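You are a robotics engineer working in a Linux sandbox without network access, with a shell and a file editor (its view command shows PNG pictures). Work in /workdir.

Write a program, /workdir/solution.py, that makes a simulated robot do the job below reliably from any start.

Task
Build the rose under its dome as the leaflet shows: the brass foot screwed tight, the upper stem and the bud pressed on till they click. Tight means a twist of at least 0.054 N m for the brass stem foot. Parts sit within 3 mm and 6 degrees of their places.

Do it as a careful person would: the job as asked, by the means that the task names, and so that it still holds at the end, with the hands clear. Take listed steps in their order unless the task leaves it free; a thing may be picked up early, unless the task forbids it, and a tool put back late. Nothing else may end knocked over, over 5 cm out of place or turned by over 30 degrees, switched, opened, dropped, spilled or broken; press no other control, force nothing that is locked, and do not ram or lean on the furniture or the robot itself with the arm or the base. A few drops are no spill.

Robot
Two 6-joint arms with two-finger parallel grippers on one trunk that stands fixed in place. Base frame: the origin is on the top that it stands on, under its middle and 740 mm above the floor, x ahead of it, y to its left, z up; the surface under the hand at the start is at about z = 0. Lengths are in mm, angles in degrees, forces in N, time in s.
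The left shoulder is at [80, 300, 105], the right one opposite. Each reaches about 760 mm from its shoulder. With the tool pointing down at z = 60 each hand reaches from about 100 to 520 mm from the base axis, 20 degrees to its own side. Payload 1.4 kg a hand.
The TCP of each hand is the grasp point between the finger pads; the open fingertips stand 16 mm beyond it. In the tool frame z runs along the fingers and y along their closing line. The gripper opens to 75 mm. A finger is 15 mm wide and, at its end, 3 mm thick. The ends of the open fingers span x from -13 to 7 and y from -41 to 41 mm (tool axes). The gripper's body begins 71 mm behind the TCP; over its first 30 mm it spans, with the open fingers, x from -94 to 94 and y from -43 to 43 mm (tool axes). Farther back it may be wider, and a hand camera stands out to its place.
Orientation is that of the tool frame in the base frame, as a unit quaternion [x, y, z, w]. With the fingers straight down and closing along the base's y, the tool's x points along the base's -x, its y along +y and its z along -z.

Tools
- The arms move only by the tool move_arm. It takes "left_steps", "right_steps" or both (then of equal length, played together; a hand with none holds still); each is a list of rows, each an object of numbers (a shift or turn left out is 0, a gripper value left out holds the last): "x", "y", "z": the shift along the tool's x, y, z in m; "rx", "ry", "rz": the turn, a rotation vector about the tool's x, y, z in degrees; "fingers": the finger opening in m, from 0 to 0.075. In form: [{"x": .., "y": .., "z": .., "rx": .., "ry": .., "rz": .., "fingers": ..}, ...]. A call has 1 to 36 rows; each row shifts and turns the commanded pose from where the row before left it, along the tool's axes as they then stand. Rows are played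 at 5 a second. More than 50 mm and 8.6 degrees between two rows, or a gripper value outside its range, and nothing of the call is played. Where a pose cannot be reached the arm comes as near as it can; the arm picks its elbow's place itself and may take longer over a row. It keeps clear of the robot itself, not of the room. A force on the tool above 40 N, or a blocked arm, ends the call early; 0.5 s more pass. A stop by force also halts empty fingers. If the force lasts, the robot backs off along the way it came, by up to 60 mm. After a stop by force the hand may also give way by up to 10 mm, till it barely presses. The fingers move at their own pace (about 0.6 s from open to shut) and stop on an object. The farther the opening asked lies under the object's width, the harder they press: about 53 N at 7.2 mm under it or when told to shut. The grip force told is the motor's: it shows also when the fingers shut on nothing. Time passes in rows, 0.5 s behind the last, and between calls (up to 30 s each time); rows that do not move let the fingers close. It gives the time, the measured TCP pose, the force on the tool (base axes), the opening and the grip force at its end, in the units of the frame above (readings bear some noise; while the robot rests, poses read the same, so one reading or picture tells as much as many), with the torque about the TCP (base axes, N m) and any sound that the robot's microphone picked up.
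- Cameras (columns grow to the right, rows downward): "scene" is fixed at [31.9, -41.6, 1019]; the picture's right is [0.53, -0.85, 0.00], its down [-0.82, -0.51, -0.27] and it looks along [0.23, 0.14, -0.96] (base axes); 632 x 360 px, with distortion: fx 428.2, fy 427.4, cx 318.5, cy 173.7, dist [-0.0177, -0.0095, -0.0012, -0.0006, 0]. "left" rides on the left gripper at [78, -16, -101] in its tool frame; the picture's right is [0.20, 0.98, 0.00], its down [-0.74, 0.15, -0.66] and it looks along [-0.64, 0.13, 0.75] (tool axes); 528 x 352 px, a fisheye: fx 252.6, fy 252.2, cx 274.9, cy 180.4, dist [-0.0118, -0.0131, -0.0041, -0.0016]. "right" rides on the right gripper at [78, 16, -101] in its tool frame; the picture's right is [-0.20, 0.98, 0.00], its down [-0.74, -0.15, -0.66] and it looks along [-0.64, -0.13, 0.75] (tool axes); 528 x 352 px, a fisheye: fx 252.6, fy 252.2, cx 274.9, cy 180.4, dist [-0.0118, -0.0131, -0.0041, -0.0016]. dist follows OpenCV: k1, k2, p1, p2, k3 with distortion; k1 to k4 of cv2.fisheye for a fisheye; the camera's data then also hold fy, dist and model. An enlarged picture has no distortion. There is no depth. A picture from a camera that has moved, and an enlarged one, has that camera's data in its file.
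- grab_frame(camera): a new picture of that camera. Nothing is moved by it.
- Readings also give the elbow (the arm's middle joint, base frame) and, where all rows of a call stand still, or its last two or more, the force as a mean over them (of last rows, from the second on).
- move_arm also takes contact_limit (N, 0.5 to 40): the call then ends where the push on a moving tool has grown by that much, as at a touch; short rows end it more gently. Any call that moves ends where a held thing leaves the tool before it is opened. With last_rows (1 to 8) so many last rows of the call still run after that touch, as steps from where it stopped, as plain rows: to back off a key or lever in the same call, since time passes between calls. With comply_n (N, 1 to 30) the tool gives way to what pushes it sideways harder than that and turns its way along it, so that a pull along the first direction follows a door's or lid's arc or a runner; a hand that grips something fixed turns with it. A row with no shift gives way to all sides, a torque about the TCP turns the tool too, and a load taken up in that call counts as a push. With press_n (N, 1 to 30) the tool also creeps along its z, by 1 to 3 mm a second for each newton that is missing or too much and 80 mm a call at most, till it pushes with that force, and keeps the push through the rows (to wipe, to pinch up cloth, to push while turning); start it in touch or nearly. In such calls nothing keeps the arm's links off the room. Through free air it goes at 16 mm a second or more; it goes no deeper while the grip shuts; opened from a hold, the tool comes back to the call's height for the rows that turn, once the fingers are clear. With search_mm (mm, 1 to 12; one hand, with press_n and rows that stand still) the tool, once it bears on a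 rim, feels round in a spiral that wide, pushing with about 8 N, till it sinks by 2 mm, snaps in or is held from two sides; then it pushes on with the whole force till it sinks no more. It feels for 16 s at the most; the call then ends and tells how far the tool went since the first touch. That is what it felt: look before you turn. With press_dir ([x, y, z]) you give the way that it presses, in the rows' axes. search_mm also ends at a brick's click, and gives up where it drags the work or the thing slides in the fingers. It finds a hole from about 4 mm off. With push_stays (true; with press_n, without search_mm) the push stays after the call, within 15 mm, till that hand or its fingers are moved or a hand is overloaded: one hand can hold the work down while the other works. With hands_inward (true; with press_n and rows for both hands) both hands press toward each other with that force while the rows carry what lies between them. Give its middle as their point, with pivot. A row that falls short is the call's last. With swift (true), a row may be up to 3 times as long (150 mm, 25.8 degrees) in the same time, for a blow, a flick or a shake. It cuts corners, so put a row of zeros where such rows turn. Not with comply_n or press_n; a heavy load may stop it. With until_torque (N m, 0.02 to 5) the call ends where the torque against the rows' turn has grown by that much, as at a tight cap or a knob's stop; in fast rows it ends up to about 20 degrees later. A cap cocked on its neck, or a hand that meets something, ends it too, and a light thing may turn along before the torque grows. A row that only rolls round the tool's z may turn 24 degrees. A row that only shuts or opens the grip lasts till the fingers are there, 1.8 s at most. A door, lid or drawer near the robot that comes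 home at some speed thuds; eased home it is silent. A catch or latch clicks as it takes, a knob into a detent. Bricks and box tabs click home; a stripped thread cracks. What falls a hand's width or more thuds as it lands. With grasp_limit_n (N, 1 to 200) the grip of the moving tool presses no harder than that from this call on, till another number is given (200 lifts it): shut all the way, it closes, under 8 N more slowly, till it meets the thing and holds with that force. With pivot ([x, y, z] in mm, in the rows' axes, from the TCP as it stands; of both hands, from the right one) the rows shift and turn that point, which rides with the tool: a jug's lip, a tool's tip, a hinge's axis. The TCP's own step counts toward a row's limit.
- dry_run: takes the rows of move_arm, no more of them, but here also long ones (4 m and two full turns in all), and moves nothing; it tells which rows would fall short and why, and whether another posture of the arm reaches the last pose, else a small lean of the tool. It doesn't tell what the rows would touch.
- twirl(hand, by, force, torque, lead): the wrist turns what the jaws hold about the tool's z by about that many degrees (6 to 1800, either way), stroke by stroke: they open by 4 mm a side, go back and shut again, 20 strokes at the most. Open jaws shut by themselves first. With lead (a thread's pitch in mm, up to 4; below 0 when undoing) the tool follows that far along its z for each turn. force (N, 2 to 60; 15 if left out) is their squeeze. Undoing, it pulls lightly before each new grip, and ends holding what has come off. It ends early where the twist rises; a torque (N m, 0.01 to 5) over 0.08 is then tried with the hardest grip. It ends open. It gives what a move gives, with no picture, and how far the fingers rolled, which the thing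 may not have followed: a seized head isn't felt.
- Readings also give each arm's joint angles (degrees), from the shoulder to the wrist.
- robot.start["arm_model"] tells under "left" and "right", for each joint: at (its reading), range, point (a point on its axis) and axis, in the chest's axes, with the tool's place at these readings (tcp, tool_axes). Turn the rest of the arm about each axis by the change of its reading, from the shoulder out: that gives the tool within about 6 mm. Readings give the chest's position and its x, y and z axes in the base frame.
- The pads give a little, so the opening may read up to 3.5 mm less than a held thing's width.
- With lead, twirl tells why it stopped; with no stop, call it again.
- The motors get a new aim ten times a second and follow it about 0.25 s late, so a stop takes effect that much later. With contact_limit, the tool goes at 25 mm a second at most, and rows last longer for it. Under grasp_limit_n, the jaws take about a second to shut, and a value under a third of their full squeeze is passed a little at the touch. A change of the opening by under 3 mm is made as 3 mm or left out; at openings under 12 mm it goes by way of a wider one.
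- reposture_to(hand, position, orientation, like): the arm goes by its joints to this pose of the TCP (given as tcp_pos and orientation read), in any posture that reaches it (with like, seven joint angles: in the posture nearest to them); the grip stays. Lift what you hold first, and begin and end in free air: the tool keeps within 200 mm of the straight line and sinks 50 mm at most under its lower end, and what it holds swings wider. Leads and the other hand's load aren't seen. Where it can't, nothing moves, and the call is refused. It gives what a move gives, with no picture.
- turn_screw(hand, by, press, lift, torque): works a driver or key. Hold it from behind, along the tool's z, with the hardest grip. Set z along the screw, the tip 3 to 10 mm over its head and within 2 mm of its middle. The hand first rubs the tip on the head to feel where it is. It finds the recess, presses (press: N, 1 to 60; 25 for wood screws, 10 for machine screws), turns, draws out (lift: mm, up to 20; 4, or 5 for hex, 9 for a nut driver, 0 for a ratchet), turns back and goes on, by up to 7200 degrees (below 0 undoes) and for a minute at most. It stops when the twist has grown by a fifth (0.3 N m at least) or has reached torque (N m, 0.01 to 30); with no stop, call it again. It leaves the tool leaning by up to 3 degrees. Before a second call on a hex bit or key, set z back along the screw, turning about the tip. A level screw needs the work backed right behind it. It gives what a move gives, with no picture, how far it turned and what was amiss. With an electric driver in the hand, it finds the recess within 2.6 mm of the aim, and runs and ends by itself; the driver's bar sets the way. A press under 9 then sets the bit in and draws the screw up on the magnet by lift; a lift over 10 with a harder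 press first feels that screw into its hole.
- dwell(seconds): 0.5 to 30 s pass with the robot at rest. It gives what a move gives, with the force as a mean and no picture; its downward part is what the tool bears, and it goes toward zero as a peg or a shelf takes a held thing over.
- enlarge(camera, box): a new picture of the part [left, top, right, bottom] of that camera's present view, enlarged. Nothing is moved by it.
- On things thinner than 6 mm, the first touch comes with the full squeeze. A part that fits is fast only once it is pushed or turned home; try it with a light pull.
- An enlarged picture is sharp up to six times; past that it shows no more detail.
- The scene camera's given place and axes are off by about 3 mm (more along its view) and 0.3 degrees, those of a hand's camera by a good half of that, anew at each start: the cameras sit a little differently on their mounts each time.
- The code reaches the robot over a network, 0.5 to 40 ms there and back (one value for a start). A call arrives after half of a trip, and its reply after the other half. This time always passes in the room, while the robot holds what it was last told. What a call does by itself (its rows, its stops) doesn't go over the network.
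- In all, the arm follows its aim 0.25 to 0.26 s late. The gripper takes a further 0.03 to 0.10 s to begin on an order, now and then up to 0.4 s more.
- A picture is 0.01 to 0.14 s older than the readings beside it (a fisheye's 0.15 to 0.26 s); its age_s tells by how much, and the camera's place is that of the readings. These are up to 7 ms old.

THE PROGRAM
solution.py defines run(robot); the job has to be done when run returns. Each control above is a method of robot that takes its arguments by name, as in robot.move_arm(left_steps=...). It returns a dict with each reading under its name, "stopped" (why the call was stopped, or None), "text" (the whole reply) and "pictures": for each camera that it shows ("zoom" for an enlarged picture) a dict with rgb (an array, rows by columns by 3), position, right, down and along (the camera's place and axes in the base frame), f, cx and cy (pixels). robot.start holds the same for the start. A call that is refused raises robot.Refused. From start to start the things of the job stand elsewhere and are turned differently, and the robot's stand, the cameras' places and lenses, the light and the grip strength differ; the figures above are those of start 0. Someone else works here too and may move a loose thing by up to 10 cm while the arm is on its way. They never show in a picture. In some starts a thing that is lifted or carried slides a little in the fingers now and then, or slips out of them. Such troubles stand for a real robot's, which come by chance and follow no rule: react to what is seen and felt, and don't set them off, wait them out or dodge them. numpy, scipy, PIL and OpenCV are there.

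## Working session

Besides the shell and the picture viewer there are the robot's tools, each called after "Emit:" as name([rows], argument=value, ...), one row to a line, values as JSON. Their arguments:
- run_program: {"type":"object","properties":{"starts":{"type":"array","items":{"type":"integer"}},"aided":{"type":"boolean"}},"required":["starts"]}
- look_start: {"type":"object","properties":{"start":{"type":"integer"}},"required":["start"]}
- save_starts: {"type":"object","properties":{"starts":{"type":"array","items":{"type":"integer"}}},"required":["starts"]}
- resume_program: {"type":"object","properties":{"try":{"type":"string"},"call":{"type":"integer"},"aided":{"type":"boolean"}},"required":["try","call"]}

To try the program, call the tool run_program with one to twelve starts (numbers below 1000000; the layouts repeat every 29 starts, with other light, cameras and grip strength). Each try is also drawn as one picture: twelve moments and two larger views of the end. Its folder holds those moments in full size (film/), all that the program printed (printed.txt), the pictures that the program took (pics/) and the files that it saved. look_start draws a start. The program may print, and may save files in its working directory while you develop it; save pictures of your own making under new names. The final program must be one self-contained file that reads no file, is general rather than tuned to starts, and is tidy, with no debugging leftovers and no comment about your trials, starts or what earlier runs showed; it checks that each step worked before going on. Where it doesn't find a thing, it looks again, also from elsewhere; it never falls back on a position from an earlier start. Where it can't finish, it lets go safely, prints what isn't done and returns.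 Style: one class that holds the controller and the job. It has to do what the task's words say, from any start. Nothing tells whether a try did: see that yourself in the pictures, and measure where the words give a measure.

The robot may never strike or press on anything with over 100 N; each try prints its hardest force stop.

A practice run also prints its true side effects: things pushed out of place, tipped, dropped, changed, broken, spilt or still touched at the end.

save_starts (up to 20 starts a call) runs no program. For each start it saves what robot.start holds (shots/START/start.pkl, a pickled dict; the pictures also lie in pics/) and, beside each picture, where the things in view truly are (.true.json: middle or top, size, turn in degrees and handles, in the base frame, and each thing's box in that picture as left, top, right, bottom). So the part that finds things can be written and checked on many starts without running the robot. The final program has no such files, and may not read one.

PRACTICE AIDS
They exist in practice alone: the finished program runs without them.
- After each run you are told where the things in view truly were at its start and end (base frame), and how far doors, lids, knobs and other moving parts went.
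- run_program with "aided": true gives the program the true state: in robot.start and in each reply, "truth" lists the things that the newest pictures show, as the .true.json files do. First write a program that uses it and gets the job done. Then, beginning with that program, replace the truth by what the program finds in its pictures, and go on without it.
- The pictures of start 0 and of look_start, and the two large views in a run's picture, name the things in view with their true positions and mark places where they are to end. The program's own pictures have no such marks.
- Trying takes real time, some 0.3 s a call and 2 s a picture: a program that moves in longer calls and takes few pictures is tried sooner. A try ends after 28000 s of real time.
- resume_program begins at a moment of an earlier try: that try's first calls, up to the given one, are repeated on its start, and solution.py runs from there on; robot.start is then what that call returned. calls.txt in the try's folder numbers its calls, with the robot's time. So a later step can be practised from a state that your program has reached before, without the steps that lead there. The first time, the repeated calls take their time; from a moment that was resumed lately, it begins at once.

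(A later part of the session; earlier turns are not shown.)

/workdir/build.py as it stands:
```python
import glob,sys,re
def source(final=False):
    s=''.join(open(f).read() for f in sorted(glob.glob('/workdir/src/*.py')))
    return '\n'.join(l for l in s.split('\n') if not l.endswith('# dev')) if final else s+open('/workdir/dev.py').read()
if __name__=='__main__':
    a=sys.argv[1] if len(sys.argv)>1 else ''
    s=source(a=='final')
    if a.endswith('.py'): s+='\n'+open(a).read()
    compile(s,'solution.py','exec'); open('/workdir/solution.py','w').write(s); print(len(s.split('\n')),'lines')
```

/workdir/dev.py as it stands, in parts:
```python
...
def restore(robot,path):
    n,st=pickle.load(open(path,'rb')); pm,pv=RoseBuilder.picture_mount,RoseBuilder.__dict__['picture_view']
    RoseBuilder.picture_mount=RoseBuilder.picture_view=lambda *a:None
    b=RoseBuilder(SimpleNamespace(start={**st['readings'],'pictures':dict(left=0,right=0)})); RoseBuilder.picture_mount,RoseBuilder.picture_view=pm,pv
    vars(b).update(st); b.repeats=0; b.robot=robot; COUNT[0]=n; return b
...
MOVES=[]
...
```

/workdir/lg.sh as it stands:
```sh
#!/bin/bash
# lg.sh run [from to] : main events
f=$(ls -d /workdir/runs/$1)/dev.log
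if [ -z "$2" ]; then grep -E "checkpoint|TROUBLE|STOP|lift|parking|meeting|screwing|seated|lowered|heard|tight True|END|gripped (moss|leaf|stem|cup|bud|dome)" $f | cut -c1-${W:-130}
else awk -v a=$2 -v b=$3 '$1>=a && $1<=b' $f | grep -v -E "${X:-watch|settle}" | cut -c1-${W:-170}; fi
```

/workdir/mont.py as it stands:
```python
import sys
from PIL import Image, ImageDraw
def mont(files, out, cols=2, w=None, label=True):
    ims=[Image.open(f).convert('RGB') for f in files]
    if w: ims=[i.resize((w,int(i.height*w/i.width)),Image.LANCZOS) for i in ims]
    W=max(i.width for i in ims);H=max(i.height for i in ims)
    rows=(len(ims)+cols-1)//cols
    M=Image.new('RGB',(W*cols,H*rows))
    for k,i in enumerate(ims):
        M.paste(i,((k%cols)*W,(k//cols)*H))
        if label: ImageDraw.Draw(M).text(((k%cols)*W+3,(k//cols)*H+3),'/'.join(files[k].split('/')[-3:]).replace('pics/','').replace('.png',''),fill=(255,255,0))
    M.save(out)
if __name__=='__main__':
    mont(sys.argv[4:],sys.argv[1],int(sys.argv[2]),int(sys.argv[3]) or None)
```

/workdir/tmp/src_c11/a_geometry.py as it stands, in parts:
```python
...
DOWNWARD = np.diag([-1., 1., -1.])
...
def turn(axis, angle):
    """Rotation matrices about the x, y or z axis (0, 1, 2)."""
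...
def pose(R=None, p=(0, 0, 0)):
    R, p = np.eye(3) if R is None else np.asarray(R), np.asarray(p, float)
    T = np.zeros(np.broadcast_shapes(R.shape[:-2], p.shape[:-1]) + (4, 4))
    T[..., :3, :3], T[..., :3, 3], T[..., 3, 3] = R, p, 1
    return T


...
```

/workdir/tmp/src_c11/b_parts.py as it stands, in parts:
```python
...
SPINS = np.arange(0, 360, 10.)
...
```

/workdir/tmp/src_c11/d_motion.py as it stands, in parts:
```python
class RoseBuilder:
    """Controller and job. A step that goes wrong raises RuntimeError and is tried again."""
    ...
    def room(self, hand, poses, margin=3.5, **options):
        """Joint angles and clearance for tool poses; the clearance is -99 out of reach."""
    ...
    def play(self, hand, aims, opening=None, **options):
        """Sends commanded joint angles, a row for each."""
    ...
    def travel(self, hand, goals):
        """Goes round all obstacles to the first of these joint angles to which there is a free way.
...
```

```bash
cd /workdir && W=150 ./lg.sh 053_start129 545 830 | grep -v "TEXT\|down\|base" | head -70
```

```text
545  1189   turn 482.00 0.03 0.06 17.10
546  1192   turn 464.00 0.07 0.06 16.70
547  1195   turn 446.00 0.10 0.06 16.70
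548  1198   turn 428.00 0.27 0.06 17.10
549  1200   turn 425.00 0.21 0.06 17.50
554  1204 measure foot right q 0.65 like 0.84 shown 1.00 [ 322.97 -140.87   44.42] tilt 0.33 shift [ 0.49  0.8  -0.97] turn 0.25
554  1204 stroke 11 height -0.97 tight True 0.10
555  1208 checkpoint leaf 555
566  1224 lift leaf left tilt 0 score 28.60 direct False
569  1230 measure leaf left q 0.50 like 0.97 shown 0.66 [356.12 189.74   2.22] tilt 6.53 shift [-0.85  0.52  1.45] turn 0.62
571  1234 measure leaf left q 0.44 like 0.96 shown 0.60 [355.73 189.     1.79] tilt 5.93 shift [-0.39 -0.74 -0.42] turn 0.60
578  1250 gripped leaf left 13.30 miss [-1.    0.59  1.56]
579  1252 STOP left stopped in row 6 (left hand): the held thing left the tool; the commanded pose is now the measured one [ 18.34  18.9  101.28  57.3
580  1253 TROUBLE the leaf trio has slipped out of the fingers
594  1283 plinth votes leaf 0.00 [ 252.46 -211.71   24.63]
595  1283 blob [354. 192.] 0.63
600  1295 lead leaf 0.55 1
602  1300 lead leaf 0.44 2
602  1300 inspect leaf left q 0.71 like 0.94 shown 1.00 [354.95 187.08   0.19] tilt 7.00 shift [  0.95  -4.92 -11.81] turn 7.00
602  1300 inspect leaf left q 0.71 like 0.94 shown 1.00 [354.95 187.08   0.19] tilt 7.00 shift [  0.95  -4.92 -11.81] turn 7.00
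602  1300 lift leaf left tilt -12 score 19.43 direct False
606  1314 measure leaf left q 0.54 like 0.95 shown 0.64 [355.42 188.13   2.32] tilt 6.88 shift [0.47 1.05 2.13] turn 0.12
608  1317 measure leaf left q 0.46 like 0.92 shown 0.57 [355.22 187.98   2.67] tilt 6.55 shift [-0.21 -0.15  0.35] turn 0.39
615  1333 gripped leaf left 0.40 miss [ 1.11 -0.68  3.96]
616  1334 TROUBLE the fingers missed the leaf trio
618  1340 lift leaf left tilt 0 score 27.72 direct False
622  1350 measure leaf left q 0.50 like 0.96 shown 0.67 [356.52 187.19   2.17] tilt 7.62 shift [ 1.3  -0.79 -0.49] turn 1.09
624  1353 measure leaf left q 0.44 like 0.95 shown 0.60 [356.54 187.57   2.4 ] tilt 7.65 shift [0.02 0.39 0.23] turn 0.18
630  1367 gripped leaf left 13.30 miss [ 0.01 -0.12  1.51]
631  1369 STOP left stopped in row 5 (left hand): the held thing left the tool; the commanded pose is now the measured one [ 18.39  19.17 101.71  56.4
632  1370 TROUBLE the leaf trio has slipped out of the fingers
646  1399 plinth votes leaf 0.01 [307.56 -71.54 104.26]
647  1399 blob [356. 192.] 0.62
652  1411 lead leaf 0.36 1
654  1416 lead leaf 1.39 2
654  1416 inspect leaf left q 0.64 like 0.93 shown 1.00 [356.64 185.17   0.73] tilt 7.94 shift [  0.64  -6.83 -11.27] turn 7.94
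654  1416 inspect leaf left q 0.64 like 0.93 shown 1.00 [356.64 185.17   0.73] tilt 7.94 shift [  0.64  -6.83 -11.27] turn 7.94
654  1416 lift leaf right tilt 48 score 20.96 direct False
664  1441 measure leaf right q 0.39 like 0.71 shown 0.87 [358.24 187.61   0.77] tilt 7.69 shift [1.59 2.44 0.05] turn 0.86
666  1444 measure leaf right q 0.31 like 0.69 shown 0.69 [359.77 187.34   0.3 ] tilt 7.60 shift [ 1.54 -0.27 -0.47] turn 0.45
679  1476 gripped leaf right 1.90 miss [-3.38  7.67  5.08]
680  1477 TROUBLE the fingers missed the leaf trio
682  1482 lift leaf left tilt 0 score 26.93 direct False
692  1506 measure leaf left q 0.52 like 0.97 shown 0.69 [358.53 190.12   1.31] tilt 4.35 shift [-1.24  2.78  1.01] turn 5.03
694  1510 measure leaf left q 0.43 like 0.95 shown 0.58 [358.47 190.76   1.65] tilt 3.62 shift [-0.06  0.64  0.34] turn 0.79
701  1526 gripped leaf left 13.30 miss [-0.64  0.14  0.57]
703  1530 load leaf left q 0.43 like 0.95 shown 0.36 [359.02 188.65  41.95] tilt 5.25 shift [ 0.58 -2.6  -1.63] turn 1.75
703  1530 parking leaf [323.    57.01   9.  ] 93.20
708  1546 load leaf left q 0.50 like 0.90 shown 0.34 [322.59  55.62  34.74] tilt 0.32 shift [-0.06 -0.29  0.51] turn 0.14
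720  1572 measure leaf left q 0.53 like 0.94 shown 0.69 [325.27  56.61   9.96] tilt 0.36 shift [ 2.06 -0.6   0.96] turn 0.36
720  1572 lift leaf right tilt 0 score 13.97 direct True
732  1604 measure leaf right q 0.49 like 0.96 shown 0.60 [322.91  58.56   9.87] tilt 0.78 shift [-2.36  1.95 -0.09] turn 0.50
734  1608 measure leaf right q 0.47 like 0.95 shown 0.44 [325.92  57.15  10.18] tilt 0.91 shift [ 3.01 -1.41  0.31] turn 0.68
747  1638 gripped leaf right 0.00 miss [-0.41  1.44  2.66]
748  1640 TROUBLE the fingers missed the leaf trio
749  1642 lift leaf right tilt 0 score 13.97 direct True
753  1646 measure leaf right q 0.51 like 0.96 shown 0.66 [327.95  58.56   9.99] tilt 0.84 shift [ 2.03  1.41 -0.18] turn 0.71
755  1650 measure leaf right q 0.44 like 0.96 shown 0.42 [327.49  59.03  10.11] tilt 0.61 shift [-0.45  0.48  0.12] turn 0.25
768  1680 gripped leaf right 13.30 miss [-1.29  1.93  1.14]
769  1682 STOP right stopped in row 5 (right hand): the held thing left the tool; the commanded pose is now the measured one [ 47.42  36.4   73.18  70
770  1683 TROUBLE the leaf trio has slipped out of the fingers
794  1740 plinth votes leaf 0.00 [ 322.52 -136.62   69.38]
795  1740 blob [328.  56.] 0.67
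800  1754 lead leaf 1.55 1
802  1762 lead leaf 1.50 2
802  1762 inspect leaf left q 0.77 like 0.94 shown 1.00 [326.25  58.26   9.43] tilt 0.16 shift [ -1.75   2.26 -11.57] turn 0.16
802  1762 inspect leaf left q 0.77 like 0.94 shown 1.00 [326.25  58.26   9.43] tilt 0.16 shift [ -1.75   2.26 -11.57] turn 0.16
802  1762 lift leaf right tilt 12 score 28.79 direct True
811  1786 measure leaf right q 0.49 like 0.88 shown 0.73 [326.71  58.73   8.99] tilt 0.70 shift [ 0.45  0.47 -0.01] turn 0.70
813  1789 measure leaf right q 0.46 like 0.87 shown 0.58 [328.24  57.67   8.67] tilt 0.59 shift [ 1.53 -1.06 -0.32] turn 0.52
```

```bash
cd /workdir && W=170 ./lg.sh 053_start130 835 995 | grep -v "down" | head -60; grep -h "seated dome" runs/053*/dev.log
```

```text
835  1781 lowered bud 1.73
837  1784   press 8 [-0.1, -0.1, 7.6] 0
838  1786   press 12 [0.4, 0.4, 10.6] 0
839  1787   press 16 [-1.3, 1.4, 13.9] 0
840  1789   press 20 [1.3, -0.5, 20.3] 1
845  1800 checkpoint dome 845
851  1810 lift dome right tilt 53 score 29.28 direct True
860  1828 measure dome right q 0.58 like 0.00 shown 0.69 [362.54 -84.19   9.66] tilt 0.51 shift [ 0.41 -0.42  0.31] turn 0.96
862  1831 measure dome right q 0.59 like 0.00 shown 0.70 [361.96 -84.18   9.33] tilt 0.46 shift [-0.58  0.01 -0.32] turn 0.09
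869  1847 gripped dome right 23.10 miss [-0.19  0.04  0.16]
870  1850 STOP right stopped in row 11 (right hand): the held thing left the tool; the commanded pose is now the measured one [ 36.35 -17.72 109.07  29.09  88.64   0.7 ] 
871  1850 TROUBLE the dome has slipped out of the fingers
874  1852 dome 0.52 dome left q 0.52 like 0.00 shown 1.00 [352.81 -80.12   9.  ] tilt 0.73 shift [ 0.81 -2.12 -0.  ] turn 0.73
874  1852 lift dome left tilt 61 score 25.45 direct True
884  1876 measure dome left q 0.51 like 0.00 shown 0.58 [352.53 -83.63   8.96] tilt 0.78 shift [-0.27 -3.5  -0.04] turn 0.56
886  1879 measure dome left q 0.49 like 0.00 shown 0.53 [354.19 -82.33   8.46] tilt 0.61 shift [ 1.65  1.3  -0.5 ] turn 0.17
899  1908 gripped dome left 23.10 miss [ 1.48 -0.59  1.15]
901  1912 load dome left q 0.66 like 0.00 shown 0.52 [356.99 -71.77  44.25] tilt 1.85 shift [-1.79 -2.01  1.2 ] turn 0.98
911  1937 load dome right q 0.80 like 0.00 shown 0.71 [260.9   56.43 187.67] tilt 2.39 shift [-1.61 -1.25  1.69] turn 0.38
912  1937 base 0.62 0.83 [-0.65  0.88  1.57]
912  1937 offset dome [  2.55   4.32 162.36] 2.39
917  1947 load dome right q 0.80 like 0.00 shown 0.71 [258.32  52.8  183.81] tilt 0.47 shift [0.65 0.03 0.01] turn 0.16
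918  1947 base 0.62 0.84 [ 0.07 -0.05  0.2 ]
918  1947 offset dome [ -0.11   0.69 158.35] 0.47
919  1947 load dome right q 0.80 like 0.00 shown 0.71 [258.34  52.76 183.92] tilt 0.44 shift [ 0.01 -0.04  0.11] turn 0.03
920  1947 base 0.62 0.84 [ 0.04 -0.08  0.07]
920  1947 offset dome [ -0.14   0.67 158.44] 0.44
924  1959 load dome right q 0.59 like 0.00 shown 0.82 [258.23  55.27 122.54] tilt 0.62 shift [-0.78  2.19 -0.96] turn 0.21
925  1959 base 0.60 0.84 [ 0.01  0.01 -0.14]
925  1959 offset dome [-0.28  3.13 97.24] 0.62
928  1965 load dome right q 0.59 like 0.00 shown 0.82 [258.14  51.1  125.36] tilt 0.21 shift [0.12 0.73 0.16] turn 0.09
929  1965 base 0.60 0.84 [-0.56  0.04  0.41]
929  1965 offset dome [ 0.16 -1.25 99.8 ] 0.21
930  1965 load dome right q 0.58 like 0.00 shown 0.83 [258.2   51.1  125.28] tilt 0.22 shift [ 0.07 -0.   -0.08] turn 0.04
931  1965 base 0.60 0.84 [ 0.05  0.07 -0.31]
931  1965 offset dome [  0.16  -1.42 100.09] 0.22
935  1976 load dome right q 0.68 like 0.00 shown 0.78 [256.81  52.91  73.14] tilt 0.48 shift [-0.46 -0.48 -0.16] turn 0.12
936  1976 base 0.56 0.84 [-0.08 -0.11  0.1 ]
936  1976 offset dome [-1.16  0.45 47.88] 0.48
937  1976 load dome right q 0.68 like 0.00 shown 0.78 [256.61  51.61  73.94] tilt 0.61 shift [-0.2  -1.3   0.81] turn 0.32
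938  1976 base 0.56 0.84 [ 0.01 -0.09  0.06]
938  1976 offset dome [-1.38 -0.8  48.66] 0.61
947  1999 load dome right q 0.76 like 0.00 shown 0.77 [258.61  53.48  38.65] tilt 0.34 shift [ 0.81  1.45 -0.14] turn 0.24
948  1999 base 0.50 0.84 [-0.05 -0.33  0.55]
948  1999 offset dome [ 0.66  1.18 13.04] 0.34
955  2014 load dome right q 0.76 like 0.00 shown 0.77 [258.28  52.39  39.47] tilt 0.51 shift [ 0.67  0.44 -0.1 ] turn 0.05
956  2014 base 0.51 0.84 [ 0.27 -0.27  0.29]
956  2014 offset dome [ 0.06  0.17 13.76] 0.51
959  2023 lowered dome 0.58
964  2032 base 0.47 0.84 [-0.21  0.11  0.16]
965  2032 measure dome right q 0.69 like 0.00 shown 0.97 [258.41  51.85  26.4 ] tilt 0.22 shift [ 0.36 -0.59  0.1 ] turn 0.16
965  2032 seated dome [ 0.36 -0.59  0.62] 0.16
985  2071 base 0.50 0.80 [ 1.4  -2.14 -2.33]
986  2071 measure dome right q 0.68 like 0.00 shown 1.00 [259.56  49.63  24.66] tilt 0.44 shift [ 0.02 -0.89 -1.74] turn 0.11
986  2071 seated dome [ 0.03 -0.89  1.27] 0.11
995  2096 END ['moss', 'foot', 'leaf', 'stem', 'cup', 'bud', 'dome']
860  1789 seated dome [ 0.51 -0.55  0.5 ] 0.20
878  1821 seated dome [ 0.28 -0.92  1.12] 0.10
966  2024 seated dome [-0.15 -0.23  0.62] 0.21
982  2055 seated dome [-0.74 -0.09  0.97] 0.02
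871  1848 seated dome [-1.16 -0.77  0.97] 0.17
890  1887 seated dome [-1.96 -0.5   1.07] 0.29
1233  2615 seated dome [0.72 1.17 1.48] 0.11
1252  2652 seated dome [ 0.26 -0.12  0.86] 0.11
965  2032 seated dome [ 0.36 -0.59  0.62] 0.16
986  2071 seated dome [ 0.03 -0.89  1.27] 0.11
1030  2133 seated dome [0.35 0.63 1.24] 0.22
1049  2169 seated dome [ 0.95 -0.91  0.17] 0.14
```

```bash
cd /workdir && X=watch W=150 ./lg.sh 053_start129 571 579 | cut -c1-130; X=watch W=130 ./lg.sh 053_start129 608 615;  X=watch W=130 ./lg.sh 053_start129 734 768; echo; grep -h "gripped leaf" runs/05[13]*/dev.log runs/049*/dev.log | cut -c1-80; ls runs/053_start129/v0{571,608,624,734,755,813}*.jpg
```

```text
571  1234 measure leaf left q 0.44 like 0.96 shown 0.60 [355.73 189.     1.79] tilt 5.93 shift [-0.39 -0.74 -0.42] turn 0.60
 571  1234     settle left 4.54 [ 0.    1.04  0.   -0.33  0.17  0.  ]
 572  1236     settle left 2.01 [0.   0.   0.   0.35 0.14 0.  ]
 573  1239     settle left 0.41 [ 0.16  0.    0.    0.    0.   -1.03]
 573  1239     settle left 6.00 [ 0.27  0.    1.1  -1.61  0.35  0.21]
 574  1241     settle left 3.36 [ 0.22  0.41  0.   -0.42  0.   -0.44]
 575  1243     settle left 3.14 [ 0.19  0.36  0.   -0.41  0.    0.  ]
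 576  1246     settle left 3.10 [ 0.    0.37  0.   -0.42 -0.24  0.23]
578  1250 gripped leaf left 13.30 miss [-1.    0.59  1.56]
579  1252 STOP left stopped in row 6 (left hand): the held thing left the tool; the commanded pose is now the measured one [ 18.34
608  1317 measure leaf left q 0.46 like 0.92 shown 0.57 [355.22 187.98   2.67] tilt 6.55 shift [-0.21 -0.15  0.35] turn 0.39
 608  1317     settle left 3.83 [ 0.65  0.51  0.   -0.49  0.38  0.32]
 609  1320     settle left 1.33 [ 0.    0.23  0.    0.   -0.14 -0.63]
 610  1322     settle left 0.37 [0.   0.   0.   0.17 0.   0.94]
 610  1322     settle left 6.22 [ 0.33  0.98  0.   -0.51  0.    0.3 ]
 611  1324     settle left 3.98 [ 0.32  0.55  0.   -0.23  0.22  0.12]
 612  1327     settle left 4.05 [ 0.29  0.55  0.   -0.24  0.29  0.  ]
 613  1329     settle left 4.04 [ 0.26  0.56  0.   -0.2   0.29  0.  ]
615  1333 gripped leaf left 0.40 miss [ 1.11 -0.68  3.96]
734  1608 measure leaf right q 0.47 like 0.95 shown 0.44 [325.92  57.15  10.18] tilt 0.91 shift [ 3.01 -1.41  0.31] turn 0.68
 734  1608     settle right 11.82 [-1.27  0.    0.8  -0.93  0.   -0.85]
 735  1611     settle right 5.92 [-0.64  0.3   0.    0.    0.   -0.91]
 736  1613     settle right 5.63 [-0.51  0.    0.    0.    0.21  0.22]
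 737  1616     settle right 4.54 [-0.48 -0.15  0.    0.    0.    0.  ]
 738  1618     settle right 3.91 [-0.39 -0.15  0.    0.19  0.    0.72]
 739  1620     settle right 3.10 [-0.31  0.15  0.    0.    0.    0.37]
 740  1622     settle right 3.73 [-0.37  0.14  0.   -0.32  0.   -0.27]
 741  1625     settle right 3.98 [-0.28 -0.48  0.    0.    0.    0.  ]
 742  1627     settle right 4.41 [ 0.    0.    0.75 -0.93  0.28  0.5 ]
 743  1630     settle right 2.61 [ 0.    0.    0.38 -0.31  0.28  0.39]
 744  1632     settle right 2.55 [ 0.    0.    0.4  -0.29  0.18  0.  ]
 745  1634     settle right 2.95 [-0.18  0.    0.42 -0.28  0.   -0.16]
747  1638 gripped leaf right 0.00 miss [-0.41  1.44  2.66]
748  1640 TROUBLE the fingers missed the leaf trio
749  1642 lift leaf right tilt 0 score 13.97 direct True
753  1646 measure leaf right q 0.51 like 0.96 shown 0.66 [327.95  58.56   9.99] tilt 0.84 shift [ 2.03  1.41 -0.18] turn 0.71
755  1650 measure leaf right q 0.44 like 0.96 shown 0.42 [327.49  59.03  10.11] tilt 0.61 shift [-0.45  0.48  0.12] turn 0.25
 755  1650     settle right 16.94 [-1.48  0.    1.37 -1.26  0.61  0.19]
 756  1652     settle right 4.14 [0.   0.   0.   0.   1.07 0.  ]
 757  1655     settle right 2.81 [-0.31  0.    0.    0.    0.   -0.19]
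 758  1657     settle right 2.28 [-0.21  0.    0.    0.    0.    0.57]
 759  1660     settle right 1.91 [-0.28  0.    0.    0.   -0.18  0.  ]
 760  1662     settle right 5.92 [-0.29  0.    0.    0.    0.85  0.  ]
 761  1664     settle right 3.65 [ 0.   -0.12  0.    0.    0.95  0.  ]
 762  1666     settle right 1.56 [ 0.    0.   -0.14  0.    0.43 -0.48]
 763  1669     settle right 7.97 [ 0.    0.    1.39 -1.19  0.32  0.72]
 764  1671     settle right 2.13 [0.36 0.   0.   0.   1.27 0.27]
 765  1674     settle right 14.94 [-1.74  0.    0.2   0.   -0.37  0.29]
 766  1676     settle right 5.42 [0.   0.   0.14 0.   1.27 0.36]
768  1680 gripped leaf right 13.30 miss [-1.29  1.93  1.14]

539  1208 gripped leaf left 13.50 miss [-0.    0.12  0.66]
560  1254 gripped leaf left 13.50 miss [0.66 0.36 1.35]
585  1276 gripped leaf left 13.60 miss [-0.18  0.34  0.93]
512  1127 gripped leaf left 13.80 miss [-0.14  0.62  0.42]
587  1318 gripped leaf left 13.60 miss [-1.44  0.42 -0.09]
610  1350 gripped leaf left 13.20 miss [-0.69 -0.4  -0.65]
650  1433 gripped leaf right 0.00 miss [-1.13  0.22  1.67]
677  1494 gripped leaf left 13.70 miss [ 0.59 -0.79  0.86]
509  1160 gripped leaf left 13.20 miss [0.28 0.12 0.69]
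498  1079 gripped leaf left 13.20 miss [-0.01 -0.06  1.28]
568  1241 gripped leaf left 13.80 miss [1.82 0.11 1.16]
491  1108 gripped leaf left 13.50 miss [ 0.32 -1.23  0.94]
578  1250 gripped leaf left 13.30 miss [-1.    0.59  1.56]
615  1333 gripped leaf left 0.40 miss [ 1.11 -0.68  3.96]
630  1367 gripped leaf left 13.30 miss [ 0.01 -0.12  1.51]
679  1476 gripped leaf right 1.90 miss [-3.38  7.67  5.08]
701  1526 gripped leaf left 13.30 miss [-0.64  0.14  0.57]
747  1638 gripped leaf right 0.00 miss [-0.41  1.44  2.66]
768  1680 gripped leaf right 13.30 miss [-1.29  1.93  1.14]
826  1819 gripped leaf right 13.70 miss [ 1.08 -1.09  0.74]
526  1165 gripped leaf left 13.40 miss [-1.15 -0.25  0.9 ]
556  1210 gripped leaf left 13.30 miss [-0.97  0.3   0.8 ]
512  1164 gripped leaf left 13.20 miss [0.73 0.11 1.43]
533  1181 gripped leaf right 13.60 miss [1.31 2.67 0.81]
576  1273 gripped leaf left 0.00 miss [2.35 0.93 2.24]
622  1389 gripped leaf left 13.60 miss [ 0.95  0.54 -0.94]
680  1514 gripped leaf right 13.30 miss [-0.99 -0.17  1.01]
487  1067 gripped leaf left 13.20 miss [-1.29 -0.36  1.38]
510  1116 gripped leaf left 13.30 miss [ 1.22 -0.2   1.18]
522  1163 gripped leaf left 14.30 miss [ 2.1  -0.92  1.04]
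runs/053_start129/v0571_106_measure-leaf.jpg
runs/053_start129/v0608_110_measure-leaf.jpg
runs/053_start129/v0624_112_measure-leaf.jpg
runs/053_start129/v0734_123_measure-leaf.jpg
runs/053_start129/v0755_125_measure-leaf.jpg
runs/053_start129/v0813_129_measure-leaf.jpg
```

```bash
cd /workdir && python mont.py tmp/m1.png 3 520 runs/053_start129/v0{571,608,624,734,755,813}*.jpg
```

```text
(no output)
```

View /workdir/tmp/m1.png

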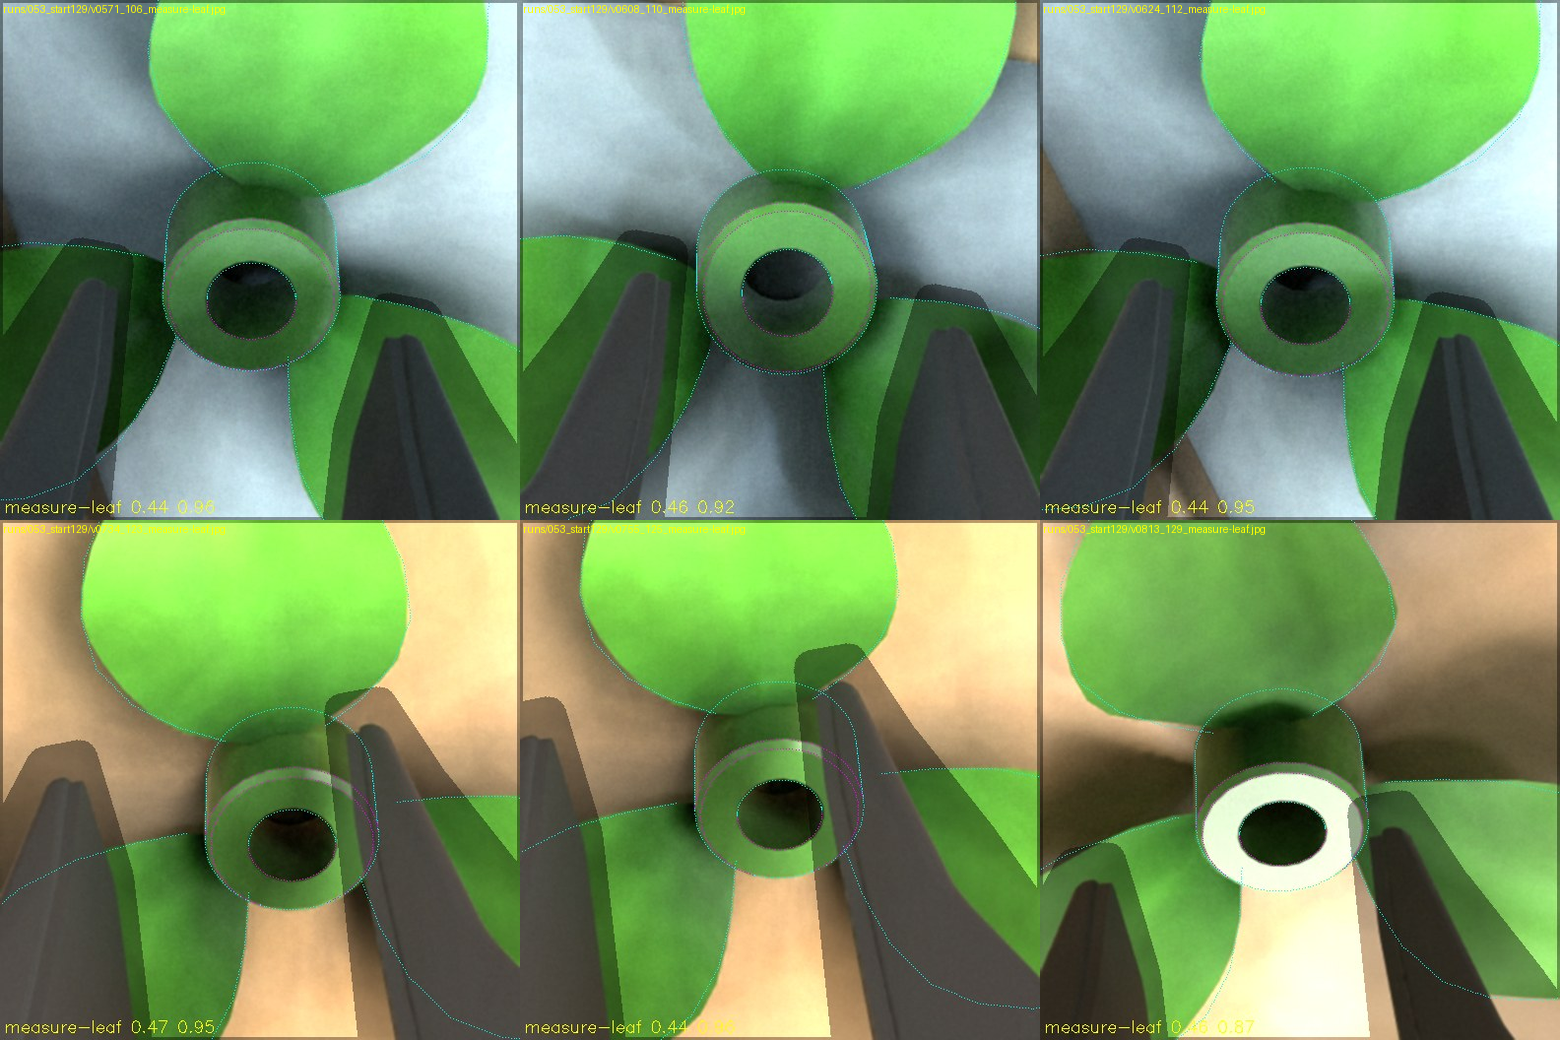

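```bash
cd /workdir && sed -n 150,267p src/a_geometry.py | grep -n -A14 "def lag_terms\|def weight_torques\|def yielding"; cat > tmp/s1.py <<'EOF'
import glob,re,sys,numpy as np
tot=0;bad=[]
for f in sorted(sum([glob.glob('/workdir/runs/%s*/dev.log'%r) for r in sys.argv[1:]],[])):
    L=open(f).read().split('\n'); seq=[]; ctx=''
    def flush():
        global tot
        if not seq: return
        tot+=1
        if len(seq)>=6: bad.append((f.split('/')[3],seq[0][0],seq[0][1],ctx[:34],len(seq),[s[2] for s in seq],np.array([s[3] for s in seq])))
        seq.clear()
    for l in L:
        m=re.match(r'\s*(\d+)\s+\d+\s+settle (\w+) ([\d.]+) \[(.*)\]',l)
        if m:
            seq.append((int(m[1]),m[2],float(m[3]),[float(x) for x in m[4].split()]))
            if float(m[3])<1 or len(seq)==8: flush()
        elif 'watch' not in l:
            flush(); ctx=' '.join(l.split()[2:5])
print(tot,len(bad))
for b in bad:
    S=b[6]; stuck=[int(((abs(S[1:,j])>.2)&(S[1:,j]*S[:-1,j]>0)&(abs(S[1:,j])>.6*abs(S[:-1,j]))).sum()) for j in range(6)]
    print(*b[:5],' '.join('%.1f'%x for x in b[5]),stuck)
EOF
python tmp/s1.py 053; head -3 runs/053_start129/calls.txt | cut -c1-300
```

```text
33:def weight_torques(hand, q):
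34-    """Roughly what the arm's own weight puts on shoulder, elbow and wrist (N m)."""
35-    T, (shoulder, elbow, forearm, wrist, _) = chain(hand, q)
36-    out = unit((shoulder - arm_base(hand)))
37-    masses = [(1.4, (shoulder + elbow) / 2), (1., (elbow + forearm) / 2), (1.4, wrist + 35 * T[..., :3, 2])]
38-    return np.stack([sum(m * ((p - joint) * out).sum(-1) for m, p in masses[k:]) * 0.00981
39-                     for k, joint in enumerate((shoulder, elbow, forearm))], -1)
40-
41-
42:def lag_terms(hand, q, directions):
43-    """What a joint's lag behind its command depends on: its direction, and the weight it bears."""
44-    load = weight_torques(hand, q) @ np.eye(6)[1:4]
45-    return np.stack([directions, directions * abs(load), load, np.ones(6)], -1)
46-
47-
48:def yielding(hand, q, force, point):
49-    """How far the commands must lead the joints for a point of the tool to push with a force."""
50-    J = jacobian(hand, q)
51-    lever = forward(hand, q)[:3, :3] @ point
52-    torques = np.degrees(J[:3].T @ force) / 1000 + J[3:].T @ np.cross(lever, force) / 1000
53-    return np.degrees(torques / STIFFNESS)
54-
55-
56-def finger_points(opening):
57-    """Points on both fingers in the tool frame: [finger, slice, point, xyz]."""
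58-    z, back, front, thick = FINGER.T
59-    xs = [(front, 0), (front, 1), ((front + back) / 2, 0), ((front + back) / 2, 1), (back, 0), (back, 0.7)]
60-    return np.array([np.stack([np.c_[x, s * (opening / 2 + k * thick), z] for x, k in xs], 1) for s in (-1, 1)])
61-
62-
320 54
053_start125 512 left offset leaf [-0.31 7 3.4 1.4 1.2 1.6 2.3 1.0 0.9 [0, 0, 0, 0, 1, 1]
053_start125 520 left offset leaf [ 7 2.0 2.6 2.4 1.9 1.1 3.8 0.8 [0, 0, 0, 2, 0, 3]
053_start125 734 left measure bud left 6 4.6 1.1 1.1 1.6 1.3 0.7 [0, 0, 0, 0, 0, 2]
053_start125 756 left offset bud [ 6 1.4 1.9 1.4 1.6 1.2 0.5 [0, 0, 0, 0, 0, 2]
053_start125 840 left offset dome [-0.33 8 3.3 3.6 1.5 1.4 1.5 1.7 1.3 1.3 [0, 0, 0, 2, 0, 0]
053_start126 297 right measure foot right 6 5.4 1.2 1.0 1.1 1.1 0.8 [0, 0, 0, 0, 1, 0]
053_start126 373 left offset foot [-0.99 8 7.0 3.1 1.2 1.2 1.9 1.3 1.7 0.5 [0, 1, 0, 0, 1, 0]
053_start126 556 left measure leaf left 8 4.2 1.9 1.4 1.7 1.2 1.5 1.5 0.9 [0, 0, 0, 1, 0, 0]
053_start126 578 left offset leaf [-0.95 7 6.5 1.3 2.7 3.3 1.8 1.1 0.7 [0, 0, 0, 0, 0, 2]
053_start126 653 left measure stem left 7 6.6 3.8 2.4 1.7 1.5 1.6 0.9 [3, 0, 0, 0, 2, 1]
053_start126 727 left offset stem [ 8 5.3 1.5 1.2 1.4 2.6 1.8 1.6 1.7 [0, 0, 0, 0, 0, 2]
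053_start126 737 left offset stem [-0.37 8 1.4 1.3 2.4 2.9 1.8 1.5 2.9 1.6 [0, 1, 0, 1, 0, 2]
053_start126 750 left offset stem [ 8 1.4 4.3 1.5 1.4 1.9 1.2 1.4 4.0 [0, 0, 0, 0, 3, 1]
053_start126 805 left offset cup [ 8 7.8 2.8 3.3 1.7 1.0 1.3 1.1 1.9 [0, 0, 0, 0, 0, 1]
053_start126 922 left offset dome [ 7 3.0 2.5 2.9 2.0 1.5 1.2 0.8 [0, 1, 0, 1, 0, 0]
053_start126 948 left offset dome [-0.47 6 4.1 3.5 1.0 1.6 1.2 0.7 [0, 0, 0, 1, 0, 0]
053_start127 480 left measure leaf left 7 4.7 2.3 1.4 1.4 2.1 1.3 0.4 [0, 0, 0, 2, 0, 1]
053_start127 671 left measure cup left 6 5.4 1.0 7.4 1.9 1.2 0.3 [0, 1, 0, 1, 0, 1]
053_start127 690 left offset cup [ 6 7.5 3.9 3.4 2.2 1.4 0.8 [0, 1, 0, 1, 0, 2]
053_start127 743 left offset bud [-1.13 6 6.7 1.8 1.4 1.3 1.2 0.9 [0, 0, 0, 0, 0, 1]
053_start127 754 left offset bud [ 8 1.8 1.4 2.9 1.4 1.1 1.4 1.2 2.0 [0, 0, 0, 0, 0, 0]
053_start127 764 left offset bud [-0.36 8 3.5 4.3 2.3 1.9 2.1 2.2 1.2 0.4 [0, 1, 0, 0, 0, 0]
053_start127 821 left offset dome [ 8 3.7 3.4 2.4 2.6 1.9 1.4 1.3 1.2 [0, 2, 0, 6, 1, 0]
053_start127 851 left offset dome [ 8 2.7 2.1 2.3 2.2 3.1 1.9 1.9 2.1 [0, 0, 0, 7, 0, 0]
053_start129 204 right offset moss [ 8 6.0 1.4 1.2 1.1 1.1 1.5 3.1 3.3 [1, 0, 0, 0, 0, 2]
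053_start129 666 right measure leaf right 8 15.3 12.6 12.3 12.9 13.9 12.6 13.1 10.9 [5, 0, 1, 2, 2, 1]
053_start129 734 right measure leaf right 8 11.8 5.9 5.6 4.5 3.9 3.1 3.7 4.0 [6, 0, 0, 0, 0, 1]
053_start129 755 right measure leaf right 8 16.9 4.1 2.8 2.3 1.9 5.9 3.6 1.6 [3, 0, 0, 0, 2, 0]
053_start129 813 right measure leaf right 8 7.4 2.4 1.9 2.0 1.9 2.9 12.9 1.7 [0, 3, 0, 0, 1, 2]
053_start129 837 right offset leaf [ 8 12.2 8.1 6.4 5.4 4.1 1.5 1.6 4.5 [4, 0, 0, 1, 0, 0]
053_start129 847 right offset leaf [ 8 2.8 2.4 12.5 2.6 4.2 1.3 1.6 0.2 [1, 0, 0, 0, 0, 0]
053_start129 894 right measure stem right 7 5.0 1.2 1.4 4.4 2.4 1.7 0.9 [1, 0, 0, 0, 0, 1]
053_start129 924 left measure stem left 8 4.0 3.0 2.8 2.2 2.0 1.9 2.0 1.7 [0, 6, 0, 1, 1, 0]
053_start129 1095 right measure bud right 8 3.6 1.8 1.7 1.1 2.1 2.0 1.0 3.0 [0, 0, 3, 1, 1, 2]
053_start129 1180 right offset dome [ 6 4.0 3.7 3.5 2.0 1.4 0.5 [0, 0, 1, 1, 1, 0]
053_start129 1205 right offset dome [-1.55 8 2.9 2.9 3.0 2.8 2.9 3.1 3.1 2.1 [0, 0, 0, 7, 0, 0]
053_start130 206 left offset moss [-0.22 8 6.8 2.4 1.7 2.2 2.5 2.3 1.1 0.7 [1, 0, 0, 0, 2, 1]
053_start130 634 left measure stem left 8 6.3 1.1 1.4 1.2 1.6 1.3 1.8 1.9 [0, 0, 0, 3, 1, 0]
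053_start130 760 left offset cup [ 6 7.0 2.5 4.0 2.0 1.3 0.8 [0, 0, 0, 0, 0, 0]
053_start130 814 left offset bud [-1.74 7 9.0 1.6 1.7 1.4 1.2 3.2 0.7 [0, 0, 0, 0, 1, 0]
053_start130 862 right measure dome right 6 5.8 2.2 1.7 2.0 3.0 0.8 [0, 0, 0, 0, 0, 0]
053_start130 886 left measure dome left 8 9.2 6.3 5.6 5.7 5.2 5.7 3.9 2.9 [6, 0, 0, 5, 1, 4]
053_start130 939 left offset dome [-1.38 8 2.8 1.9 2.1 1.3 1.5 1.5 2.1 0.6 [1, 4, 0, 0, 0, 1]
053_start130 948 left offset dome [ 7 1.7 1.8 1.2 1.3 1.1 1.0 0.7 [0, 0, 0, 0, 1, 0]
053_start15 272 right measure foot right 8 3.9 2.1 1.2 1.1 1.0 1.1 1.1 0.4 [0, 0, 0, 0, 0, 0]
053_start15 567 left offset leaf [ 7 7.7 2.0 3.6 2.5 1.7 1.2 1.0 [0, 2, 0, 0, 1, 0]
053_start15 607 right measure dome right 8 6.5 1.6 1.2 1.1 2.1 1.2 2.0 1.3 [0, 0, 0, 1, 2, 1]
053_start15 655 right measure stem right 7 5.2 1.2 1.1 1.7 1.1 1.1 0.6 [0, 2, 0, 0, 1, 1]
053_start15 763 right offset stem [-0.61 7 6.0 1.8 2.8 3.5 1.9 1.1 1.0 [0, 0, 0, 1, 0, 3]
053_start15 771 right offset stem [-0.47 8 1.7 3.3 2.6 1.9 1.1 2.8 2.5 1.4 [0, 0, 0, 2, 0, 0]
053_start15 817 right measure cup right 8 5.0 1.4 2.1 3.8 2.9 1.3 1.3 1.9 [0, 0, 0, 0, 0, 0]
053_start15 845 right offset cup [ 8 1.6 2.0 3.0 1.0 1.3 2.0 1.4 1.6 [0, 0, 0, 0, 0, 1]
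053_start15 981 right offset dome [ 6 3.3 3.9 2.7 1.9 1.5 0.8 [0, 0, 0, 2, 0, 0]
053_start15 991 right offset dome [ 6 2.7 2.8 2.9 1.6 1.6 0.7 [0, 4, 0, 3, 0, 1]
1 0.8 s reposture_to
2 3.7 s move_arm
3 6.6 s move_arm
```

```bash
cd /workdir && cat >> dev.py <<'EOF'
_finish=RoseBuilder.finish
def finish(self):
    _finish(self); pickle.dump(MOVES,open('moves.pk','wb'))
RoseBuilder.finish=finish
EOF
cat > x25.py <<'EOF'
def run(robot):
    b=restore(robot,'/workdir/runs/053_start129/cp_leaf.pk'); h='right'
    b.things['leaf']=pose(None,[326,57,9.])
    print(b.drag[h].T)
    def probe(label,j=0):
        q=b.aim[h].copy(); out=[]
        for goal in (2,2.3,2.6,2.9,-2,-2.3,-2.6,-2.9,0):
            a=q.copy(); a[j]+=goal
            b.play(h,list(np.linspace(b.aim[h],a,6 if abs(a[j]-b.aim[h][j])>1 else 3)[1:])+[a]*2); out.append((b.aim[h]-b.read[h])[j])
        print(label,b.read[h].round(),np.array(out))
    for p in ([326,57,60],[326,57,25+25],[400,-100+160,70],[250,-20,70],[230,-330,80],[300,-430,80],[450,-430,80],[250,-500,80]):
        best=None
        for s in SPINS:
            T=pose(turn(2,s)@DOWNWARD,p); q,g=b.room(h,T[None])
            if g[0]>8 and (best is None or abs(q[0,5])<abs(best[5])): best=q[0]
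        if best is None: print('no',p); continue
        b.travel(h,[best]); probe(p)
    print(b.drag[h].T)
EOF
python build.py x25.py
```

```text
2327 lines
```

Emit:
resume_program(try="053_start129", call=555)

```text
start 129: the program ran to its end; ended at 1392 s after 113 calls; force stops 0; side effects: none; picture: runs/054_start129/film.png
truly, at the start (base frame, mm): round plinth middle [319.0, -140.0, 32.0], turned -97.0 degrees; moss ring middle [264.0, -1.0, 15.0], turned -93.0 degrees; leaf trio middle [356.0, 182.0, 9.0], turned -87.0 degrees; petal cup middle [401.0, -23.0, 23.0], turned 81.0 degrees; clear dome middle [399.0, -273.0, 100.0], turned -80.0 degrees; brass stem foot middle [314.0, -254.0, 16.0], turned -90.0 degrees; upper stem middle [221.0, -175.0, 18.0], turned 107.0 degrees; inner bud middle [405.0, 91.0, 29.0], turned -93.0 degrees; rose dome board middle [331.0, -140.0, 9.0], turned -93.0 degrees; kraft stock box middle [688.0, 296.0, 23.0], turned -94.0 degrees; kraft stock box middle [688.0, 204.0, 23.0], turned -88.0 degrees; kraft stock box middle [688.0, 388.0, 23.0], turned -87.0 degrees; rose dome leaflet middle [626.0, -135.0, 133.0], turned -90.0 degrees; wreath board middle [475.0, 395.0, -250.0], turned -90.0 degrees
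truly, at the end (base frame, mm): round plinth middle [321.0, -141.0, 32.0], turned -97.0 degrees; moss ring middle [321.0, -141.0, 38.0], turned -93.0 degrees; leaf trio middle [356.0, 182.0, 9.0], turned -87.0 degrees; petal cup middle [401.0, -23.0, 23.0], turned 81.0 degrees; clear dome middle [399.0, -273.0, 100.0], turned -80.0 degrees; brass stem foot middle [321.0, -141.0, 73.0], turned 98.0 degrees; upper stem middle [215.0, -176.0, 18.0], turned -173.0 degrees; inner bud middle [405.0, 91.0, 29.0], turned -93.0 degrees; rose dome board middle [332.0, -141.0, 9.0], turned -93.0 degrees
[[ 0.7   0.55  0.92  1.    1.23  0.77]
 [ 0.    0.15  0.02  0.01  0.    0.  ]
 [ 0.   -0.03 -0.02 -0.    0.    0.  ]
 [-0.04 -0.07  0.01  0.02  0.01 -0.01]]
[326, 57, 60] [ 56.  53.  43.  85.  87. -38.] [ 0.49  0.52  0.54  0.59 -0.51 -0.62 -0.64 -0.64  0.48]
[326, 57, 50] [51. 55. 40. 84. 87.  8.] [ 0.52  0.65  0.58  0.68 -0.44 -0.62 -0.32 -0.35  0.54]
no [400, 60, 70]
[250, -20, 70] [55. 24. 87. 69. 87. -8.] [ 0.67  0.7   0.57  0.52 -0.5  -0.52 -0.46 -0.38  0.54]
[230, -330, 80] [-12. -11. 125.  66.  88.  -4.] [ 0.79  0.69  0.71  0.98 -0.38 -0.58 -0.31 -0.48  0.63]
[300, -430, 80] [-30.  11. 103.  66.  89.  -3.] [ 0.5   0.62  0.6   0.63 -0.61 -0.59 -0.49 -0.47  0.53]
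[450, -430, 80] [-19.  44.  53.  82.  88.  -3.] [ 0.54  0.61  0.55  0.57 -0.39 -0.57 -0.57 -0.53  0.5 ]
[250, -500, 80] [-39.   5. 110.  65.  89. -72.] [ 0.32  0.37  0.61  0.53 -0.39 -0.37 -0.42 -0.5   0.38]
[[ 0.65  0.57  0.99  1.03  1.17  0.69]
 [ 0.    0.15  0.02  0.01  0.    0.  ]
 [ 0.   -0.03 -0.03 -0.    0.    0.  ]
 [-0.02 -0.08 -0.04  0.02 -0.02 -0.02]]
```

```bash
cd /workdir && X=watch W=130 ./lg.sh 053_start129 664 679; X=watch W=130 ./lg.sh 053_start129 811 860 | grep -v base; X=watch W=130 ./lg.sh 053_start130 884 899; ls runs/053_start129/film | head -20
```

```text
664  1441 measure leaf right q 0.39 like 0.71 shown 0.87 [358.24 187.61   0.77] tilt 7.69 shift [1.59 2.44 0.05] turn 0.86
666  1444 measure leaf right q 0.31 like 0.69 shown 0.69 [359.77 187.34   0.3 ] tilt 7.60 shift [ 1.54 -0.27 -0.47] turn 0.45
 666  1444     settle right 15.33 [-1.1   0.73  0.   -0.88  0.   -1.36]
 667  1447     settle right 12.62 [-0.98  0.18  0.    0.    0.   -0.97]
 668  1450     settle right 12.34 [-0.48  0.    0.    0.13  1.95  0.92]
 669  1452     settle right 12.90 [-1.05  0.    0.28  0.   -0.37 -1.95]
 670  1454     settle right 13.92 [-0.9   0.    0.3   0.    0.59 -0.95]
 671  1457     settle right 12.63 [-0.51  0.    0.    0.33  1.75  0.22]
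 672  1459     settle right 13.06 [-0.76  0.    0.    0.34  0.83 -0.94]
 673  1461     settle right 10.90 [-0.6   0.    0.    0.26  0.88 -0.39]
 674  1464     settle right 11.68 [-0.73  0.71  0.   -0.83  0.   -0.78]
 675  1466     settle right 9.53 [-0.56  0.    0.88 -1.06  0.46  0.  ]
 676  1468     settle right 10.51 [-0.58  0.    0.68 -0.33  0.61  0.18]
 677  1471     settle right 11.16 [-0.69  0.    0.68  0.    0.   -1.01]
679  1476 gripped leaf right 1.90 miss [-3.38  7.67  5.08]
811  1786 measure leaf right q 0.49 like 0.88 shown 0.73 [326.71  58.73   8.99] tilt 0.70 shift [ 0.45  0.47 -0.01] turn 0.70
813  1789 measure leaf right q 0.46 like 0.87 shown 0.58 [328.24  57.67   8.67] tilt 0.59 shift [ 1.53 -1.06 -0.32] turn 0.52
 813  1789     settle right 7.37 [ 0.    0.    1.83 -2.21 -0.86  0.27]
 814  1792     settle right 2.35 [ 0.   -0.12  0.   -0.38  0.    0.12]
 815  1794     settle right 1.95 [ 0.    0.31  0.    0.   -0.13 -0.86]
 816  1796     settle right 1.97 [ 0.    0.3   0.   -0.12  0.    0.94]
 817  1799     settle right 1.93 [0.   0.3  0.   0.   0.12 0.82]
 818  1801     settle right 2.89 [-0.24  0.21  0.    0.   -0.95  1.15]
 819  1803     settle right 12.86 [ 1.29  0.    0.    0.12 -0.42 -0.93]
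 820  1806     settle right 1.69 [ 0.    0.    0.   -0.23 -0.27  0.  ]
 821  1808     settle right 6.62 [ 0.    0.68  0.   -0.75 -0.21  0.2 ]
 822  1810     settle right 3.51 [ 0.    0.    0.45 -0.84 -0.51  0.  ]
 823  1813     settle right 3.61 [ 0.    0.    0.5  -0.85 -0.48  0.21]
 824  1815     settle right 3.47 [ 0.    0.    0.47 -0.82 -0.46  0.21]
826  1819 gripped leaf right 13.70 miss [ 1.08 -1.09  0.74]
828  1822 load leaf right q 0.42 like 0.88 shown 0.41 [337.03  51.77  52.83] tilt 2.41 shift [ 2.35  0.02 -0.19] turn 2.81
835  1835 load leaf right q 0.42 like 0.83 shown 0.38 [ 326.61 -147.94  118.04] tilt 0.54 shift [ 0.15  0.21 -0.13] turn 0.54
836  1835 offset leaf [ 2.77 -6.76 37.07] 0.54
 837  1838     settle right 12.18 [ 0.58  0.4   0.    0.23 -0.96 -0.52]
 838  1841     settle right 8.12 [ 0.41 -0.28  0.   -0.64  0.    1.13]
 839  1843     settle right 6.41 [ 0.48 -0.15  0.   -0.27  0.    0.55]
 840  1846     settle right 5.44 [ 0.44  0.    0.   -0.22  0.    0.24]
 841  1848     settle right 4.07 [0.27 0.   0.   0.29 0.   0.  ]
 842  1850     settle right 1.47 [ 0.    0.    0.    0.17 -0.24 -0.56]
 843  1852     settle right 1.56 [0.   0.   0.   0.   0.18 1.62]
 844  1855     settle right 4.49 [ 0.    0.    0.    0.   -0.89 -1.02]
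846  1857 load leaf right q 0.42 like 0.82 shown 0.38 [ 324.47 -141.99  105.99] tilt 0.33 shift [ 0.07  0.07 -0.  ] turn 0.31
847  1857 offset leaf [ 0.96 -1.01 24.8 ] 0.33
 847  1857     settle right 2.82 [0.26 0.   0.   0.   0.34 1.44]
 848  1860     settle right 2.41 [-0.22  0.    0.    0.   -1.06 -1.72]
 849  1863     settle right 12.48 [1.12 0.   0.   0.   0.   0.22]
 850  1865     settle right 2.63 [ 0.29  0.    0.    0.    0.   -0.36]
 851  1868     settle right 4.15 [ 0.22  0.    0.    0.   -0.22  0.2 ]
 852  1870     settle right 1.31 [ 0.   0.   0.   0.   0.  -0.8]
 853  1872     settle right 1.61 [ 0.    0.    0.    0.   -0.21  0.13]
 854  1874     settle right 0.23 [0.   0.   0.   0.   0.   0.12]
855  1874 load leaf right q 0.43 like 0.82 shown 0.37 [ 323.29 -141.12  106.09] tilt 0.40 shift [-0.09  0.02  0.05] turn 0.07
856  1874 offset leaf [-0.22 -0.23 25.  ] 0.40
857  1878   down 0 [-0.23 -0.02 21.53] ft [0.2, -0.6, 0.0]
858  1881   down 0 [-0.02 -0.6  19.26] ft [-0.5, -0.4, 1.0]
859  1883   down 0 [ 1.45 -0.69 17.15] ft [1.7, 1.5, 0.3]
860  1886   down 0 [ 0.41  0.48 15.56] ft [0.3, -0.5, 2.4]
884  1876 measure dome left q 0.51 like 0.00 shown 0.58 [352.53 -83.63   8.96] tilt 0.78 shift [-0.27 -3.5  -0.04] turn 0.56
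886  1879 measure dome left q 0.49 like 0.00 shown 0.53 [354.19 -82.33   8.46] tilt 0.61 shift [ 1.65  1.3  -0.5 ] turn 0.17
 886  1879     settle left 9.18 [ 0.83  0.37  0.   -0.27  0.    0.22]
 887  1881     settle left 6.35 [ 1.02  0.    0.   -0.21  1.37  0.87]
 888  1884     settle left 5.64 [ 0.44  0.    0.    0.57 -0.14  0.42]
 889  1886     settle left 5.70 [0.6  0.   0.   0.66 0.35 0.42]
 890  1888     settle left 5.15 [0.44 0.   0.   0.54 0.   0.42]
 891  1891     settle left 5.73 [ 0.49  0.    0.    0.28 -0.15  0.18]
 892  1893     settle left 3.87 [0.54 0.   0.   0.23 0.51 0.21]
 893  1895     settle left 2.85 [0.41 0.   0.   0.22 0.42 0.  ]
 894  1898     settle left 6.14 [-0.63  0.52  0.   -0.64 -2.15 -1.16]
 895  1900     settle left 13.49 [1.55 0.   0.   0.24 0.78 0.41]
 896  1902     settle left 2.21 [0.21 0.   0.   0.32 0.18 0.12]
 897  1905     settle left 2.32 [0.22 0.   0.   0.36 0.22 0.14]
899  1908 gripped dome left 23.10 miss [ 1.48 -0.59  1.15]
00_0s.png
01_60s.png
02_153s.png
03_243s.png
04_385s.png
05_596s.png
06_914s.png
07_1139s.png
08_1406s.png
09_1732s.png
10_2243s.png
11_2675s.png
```

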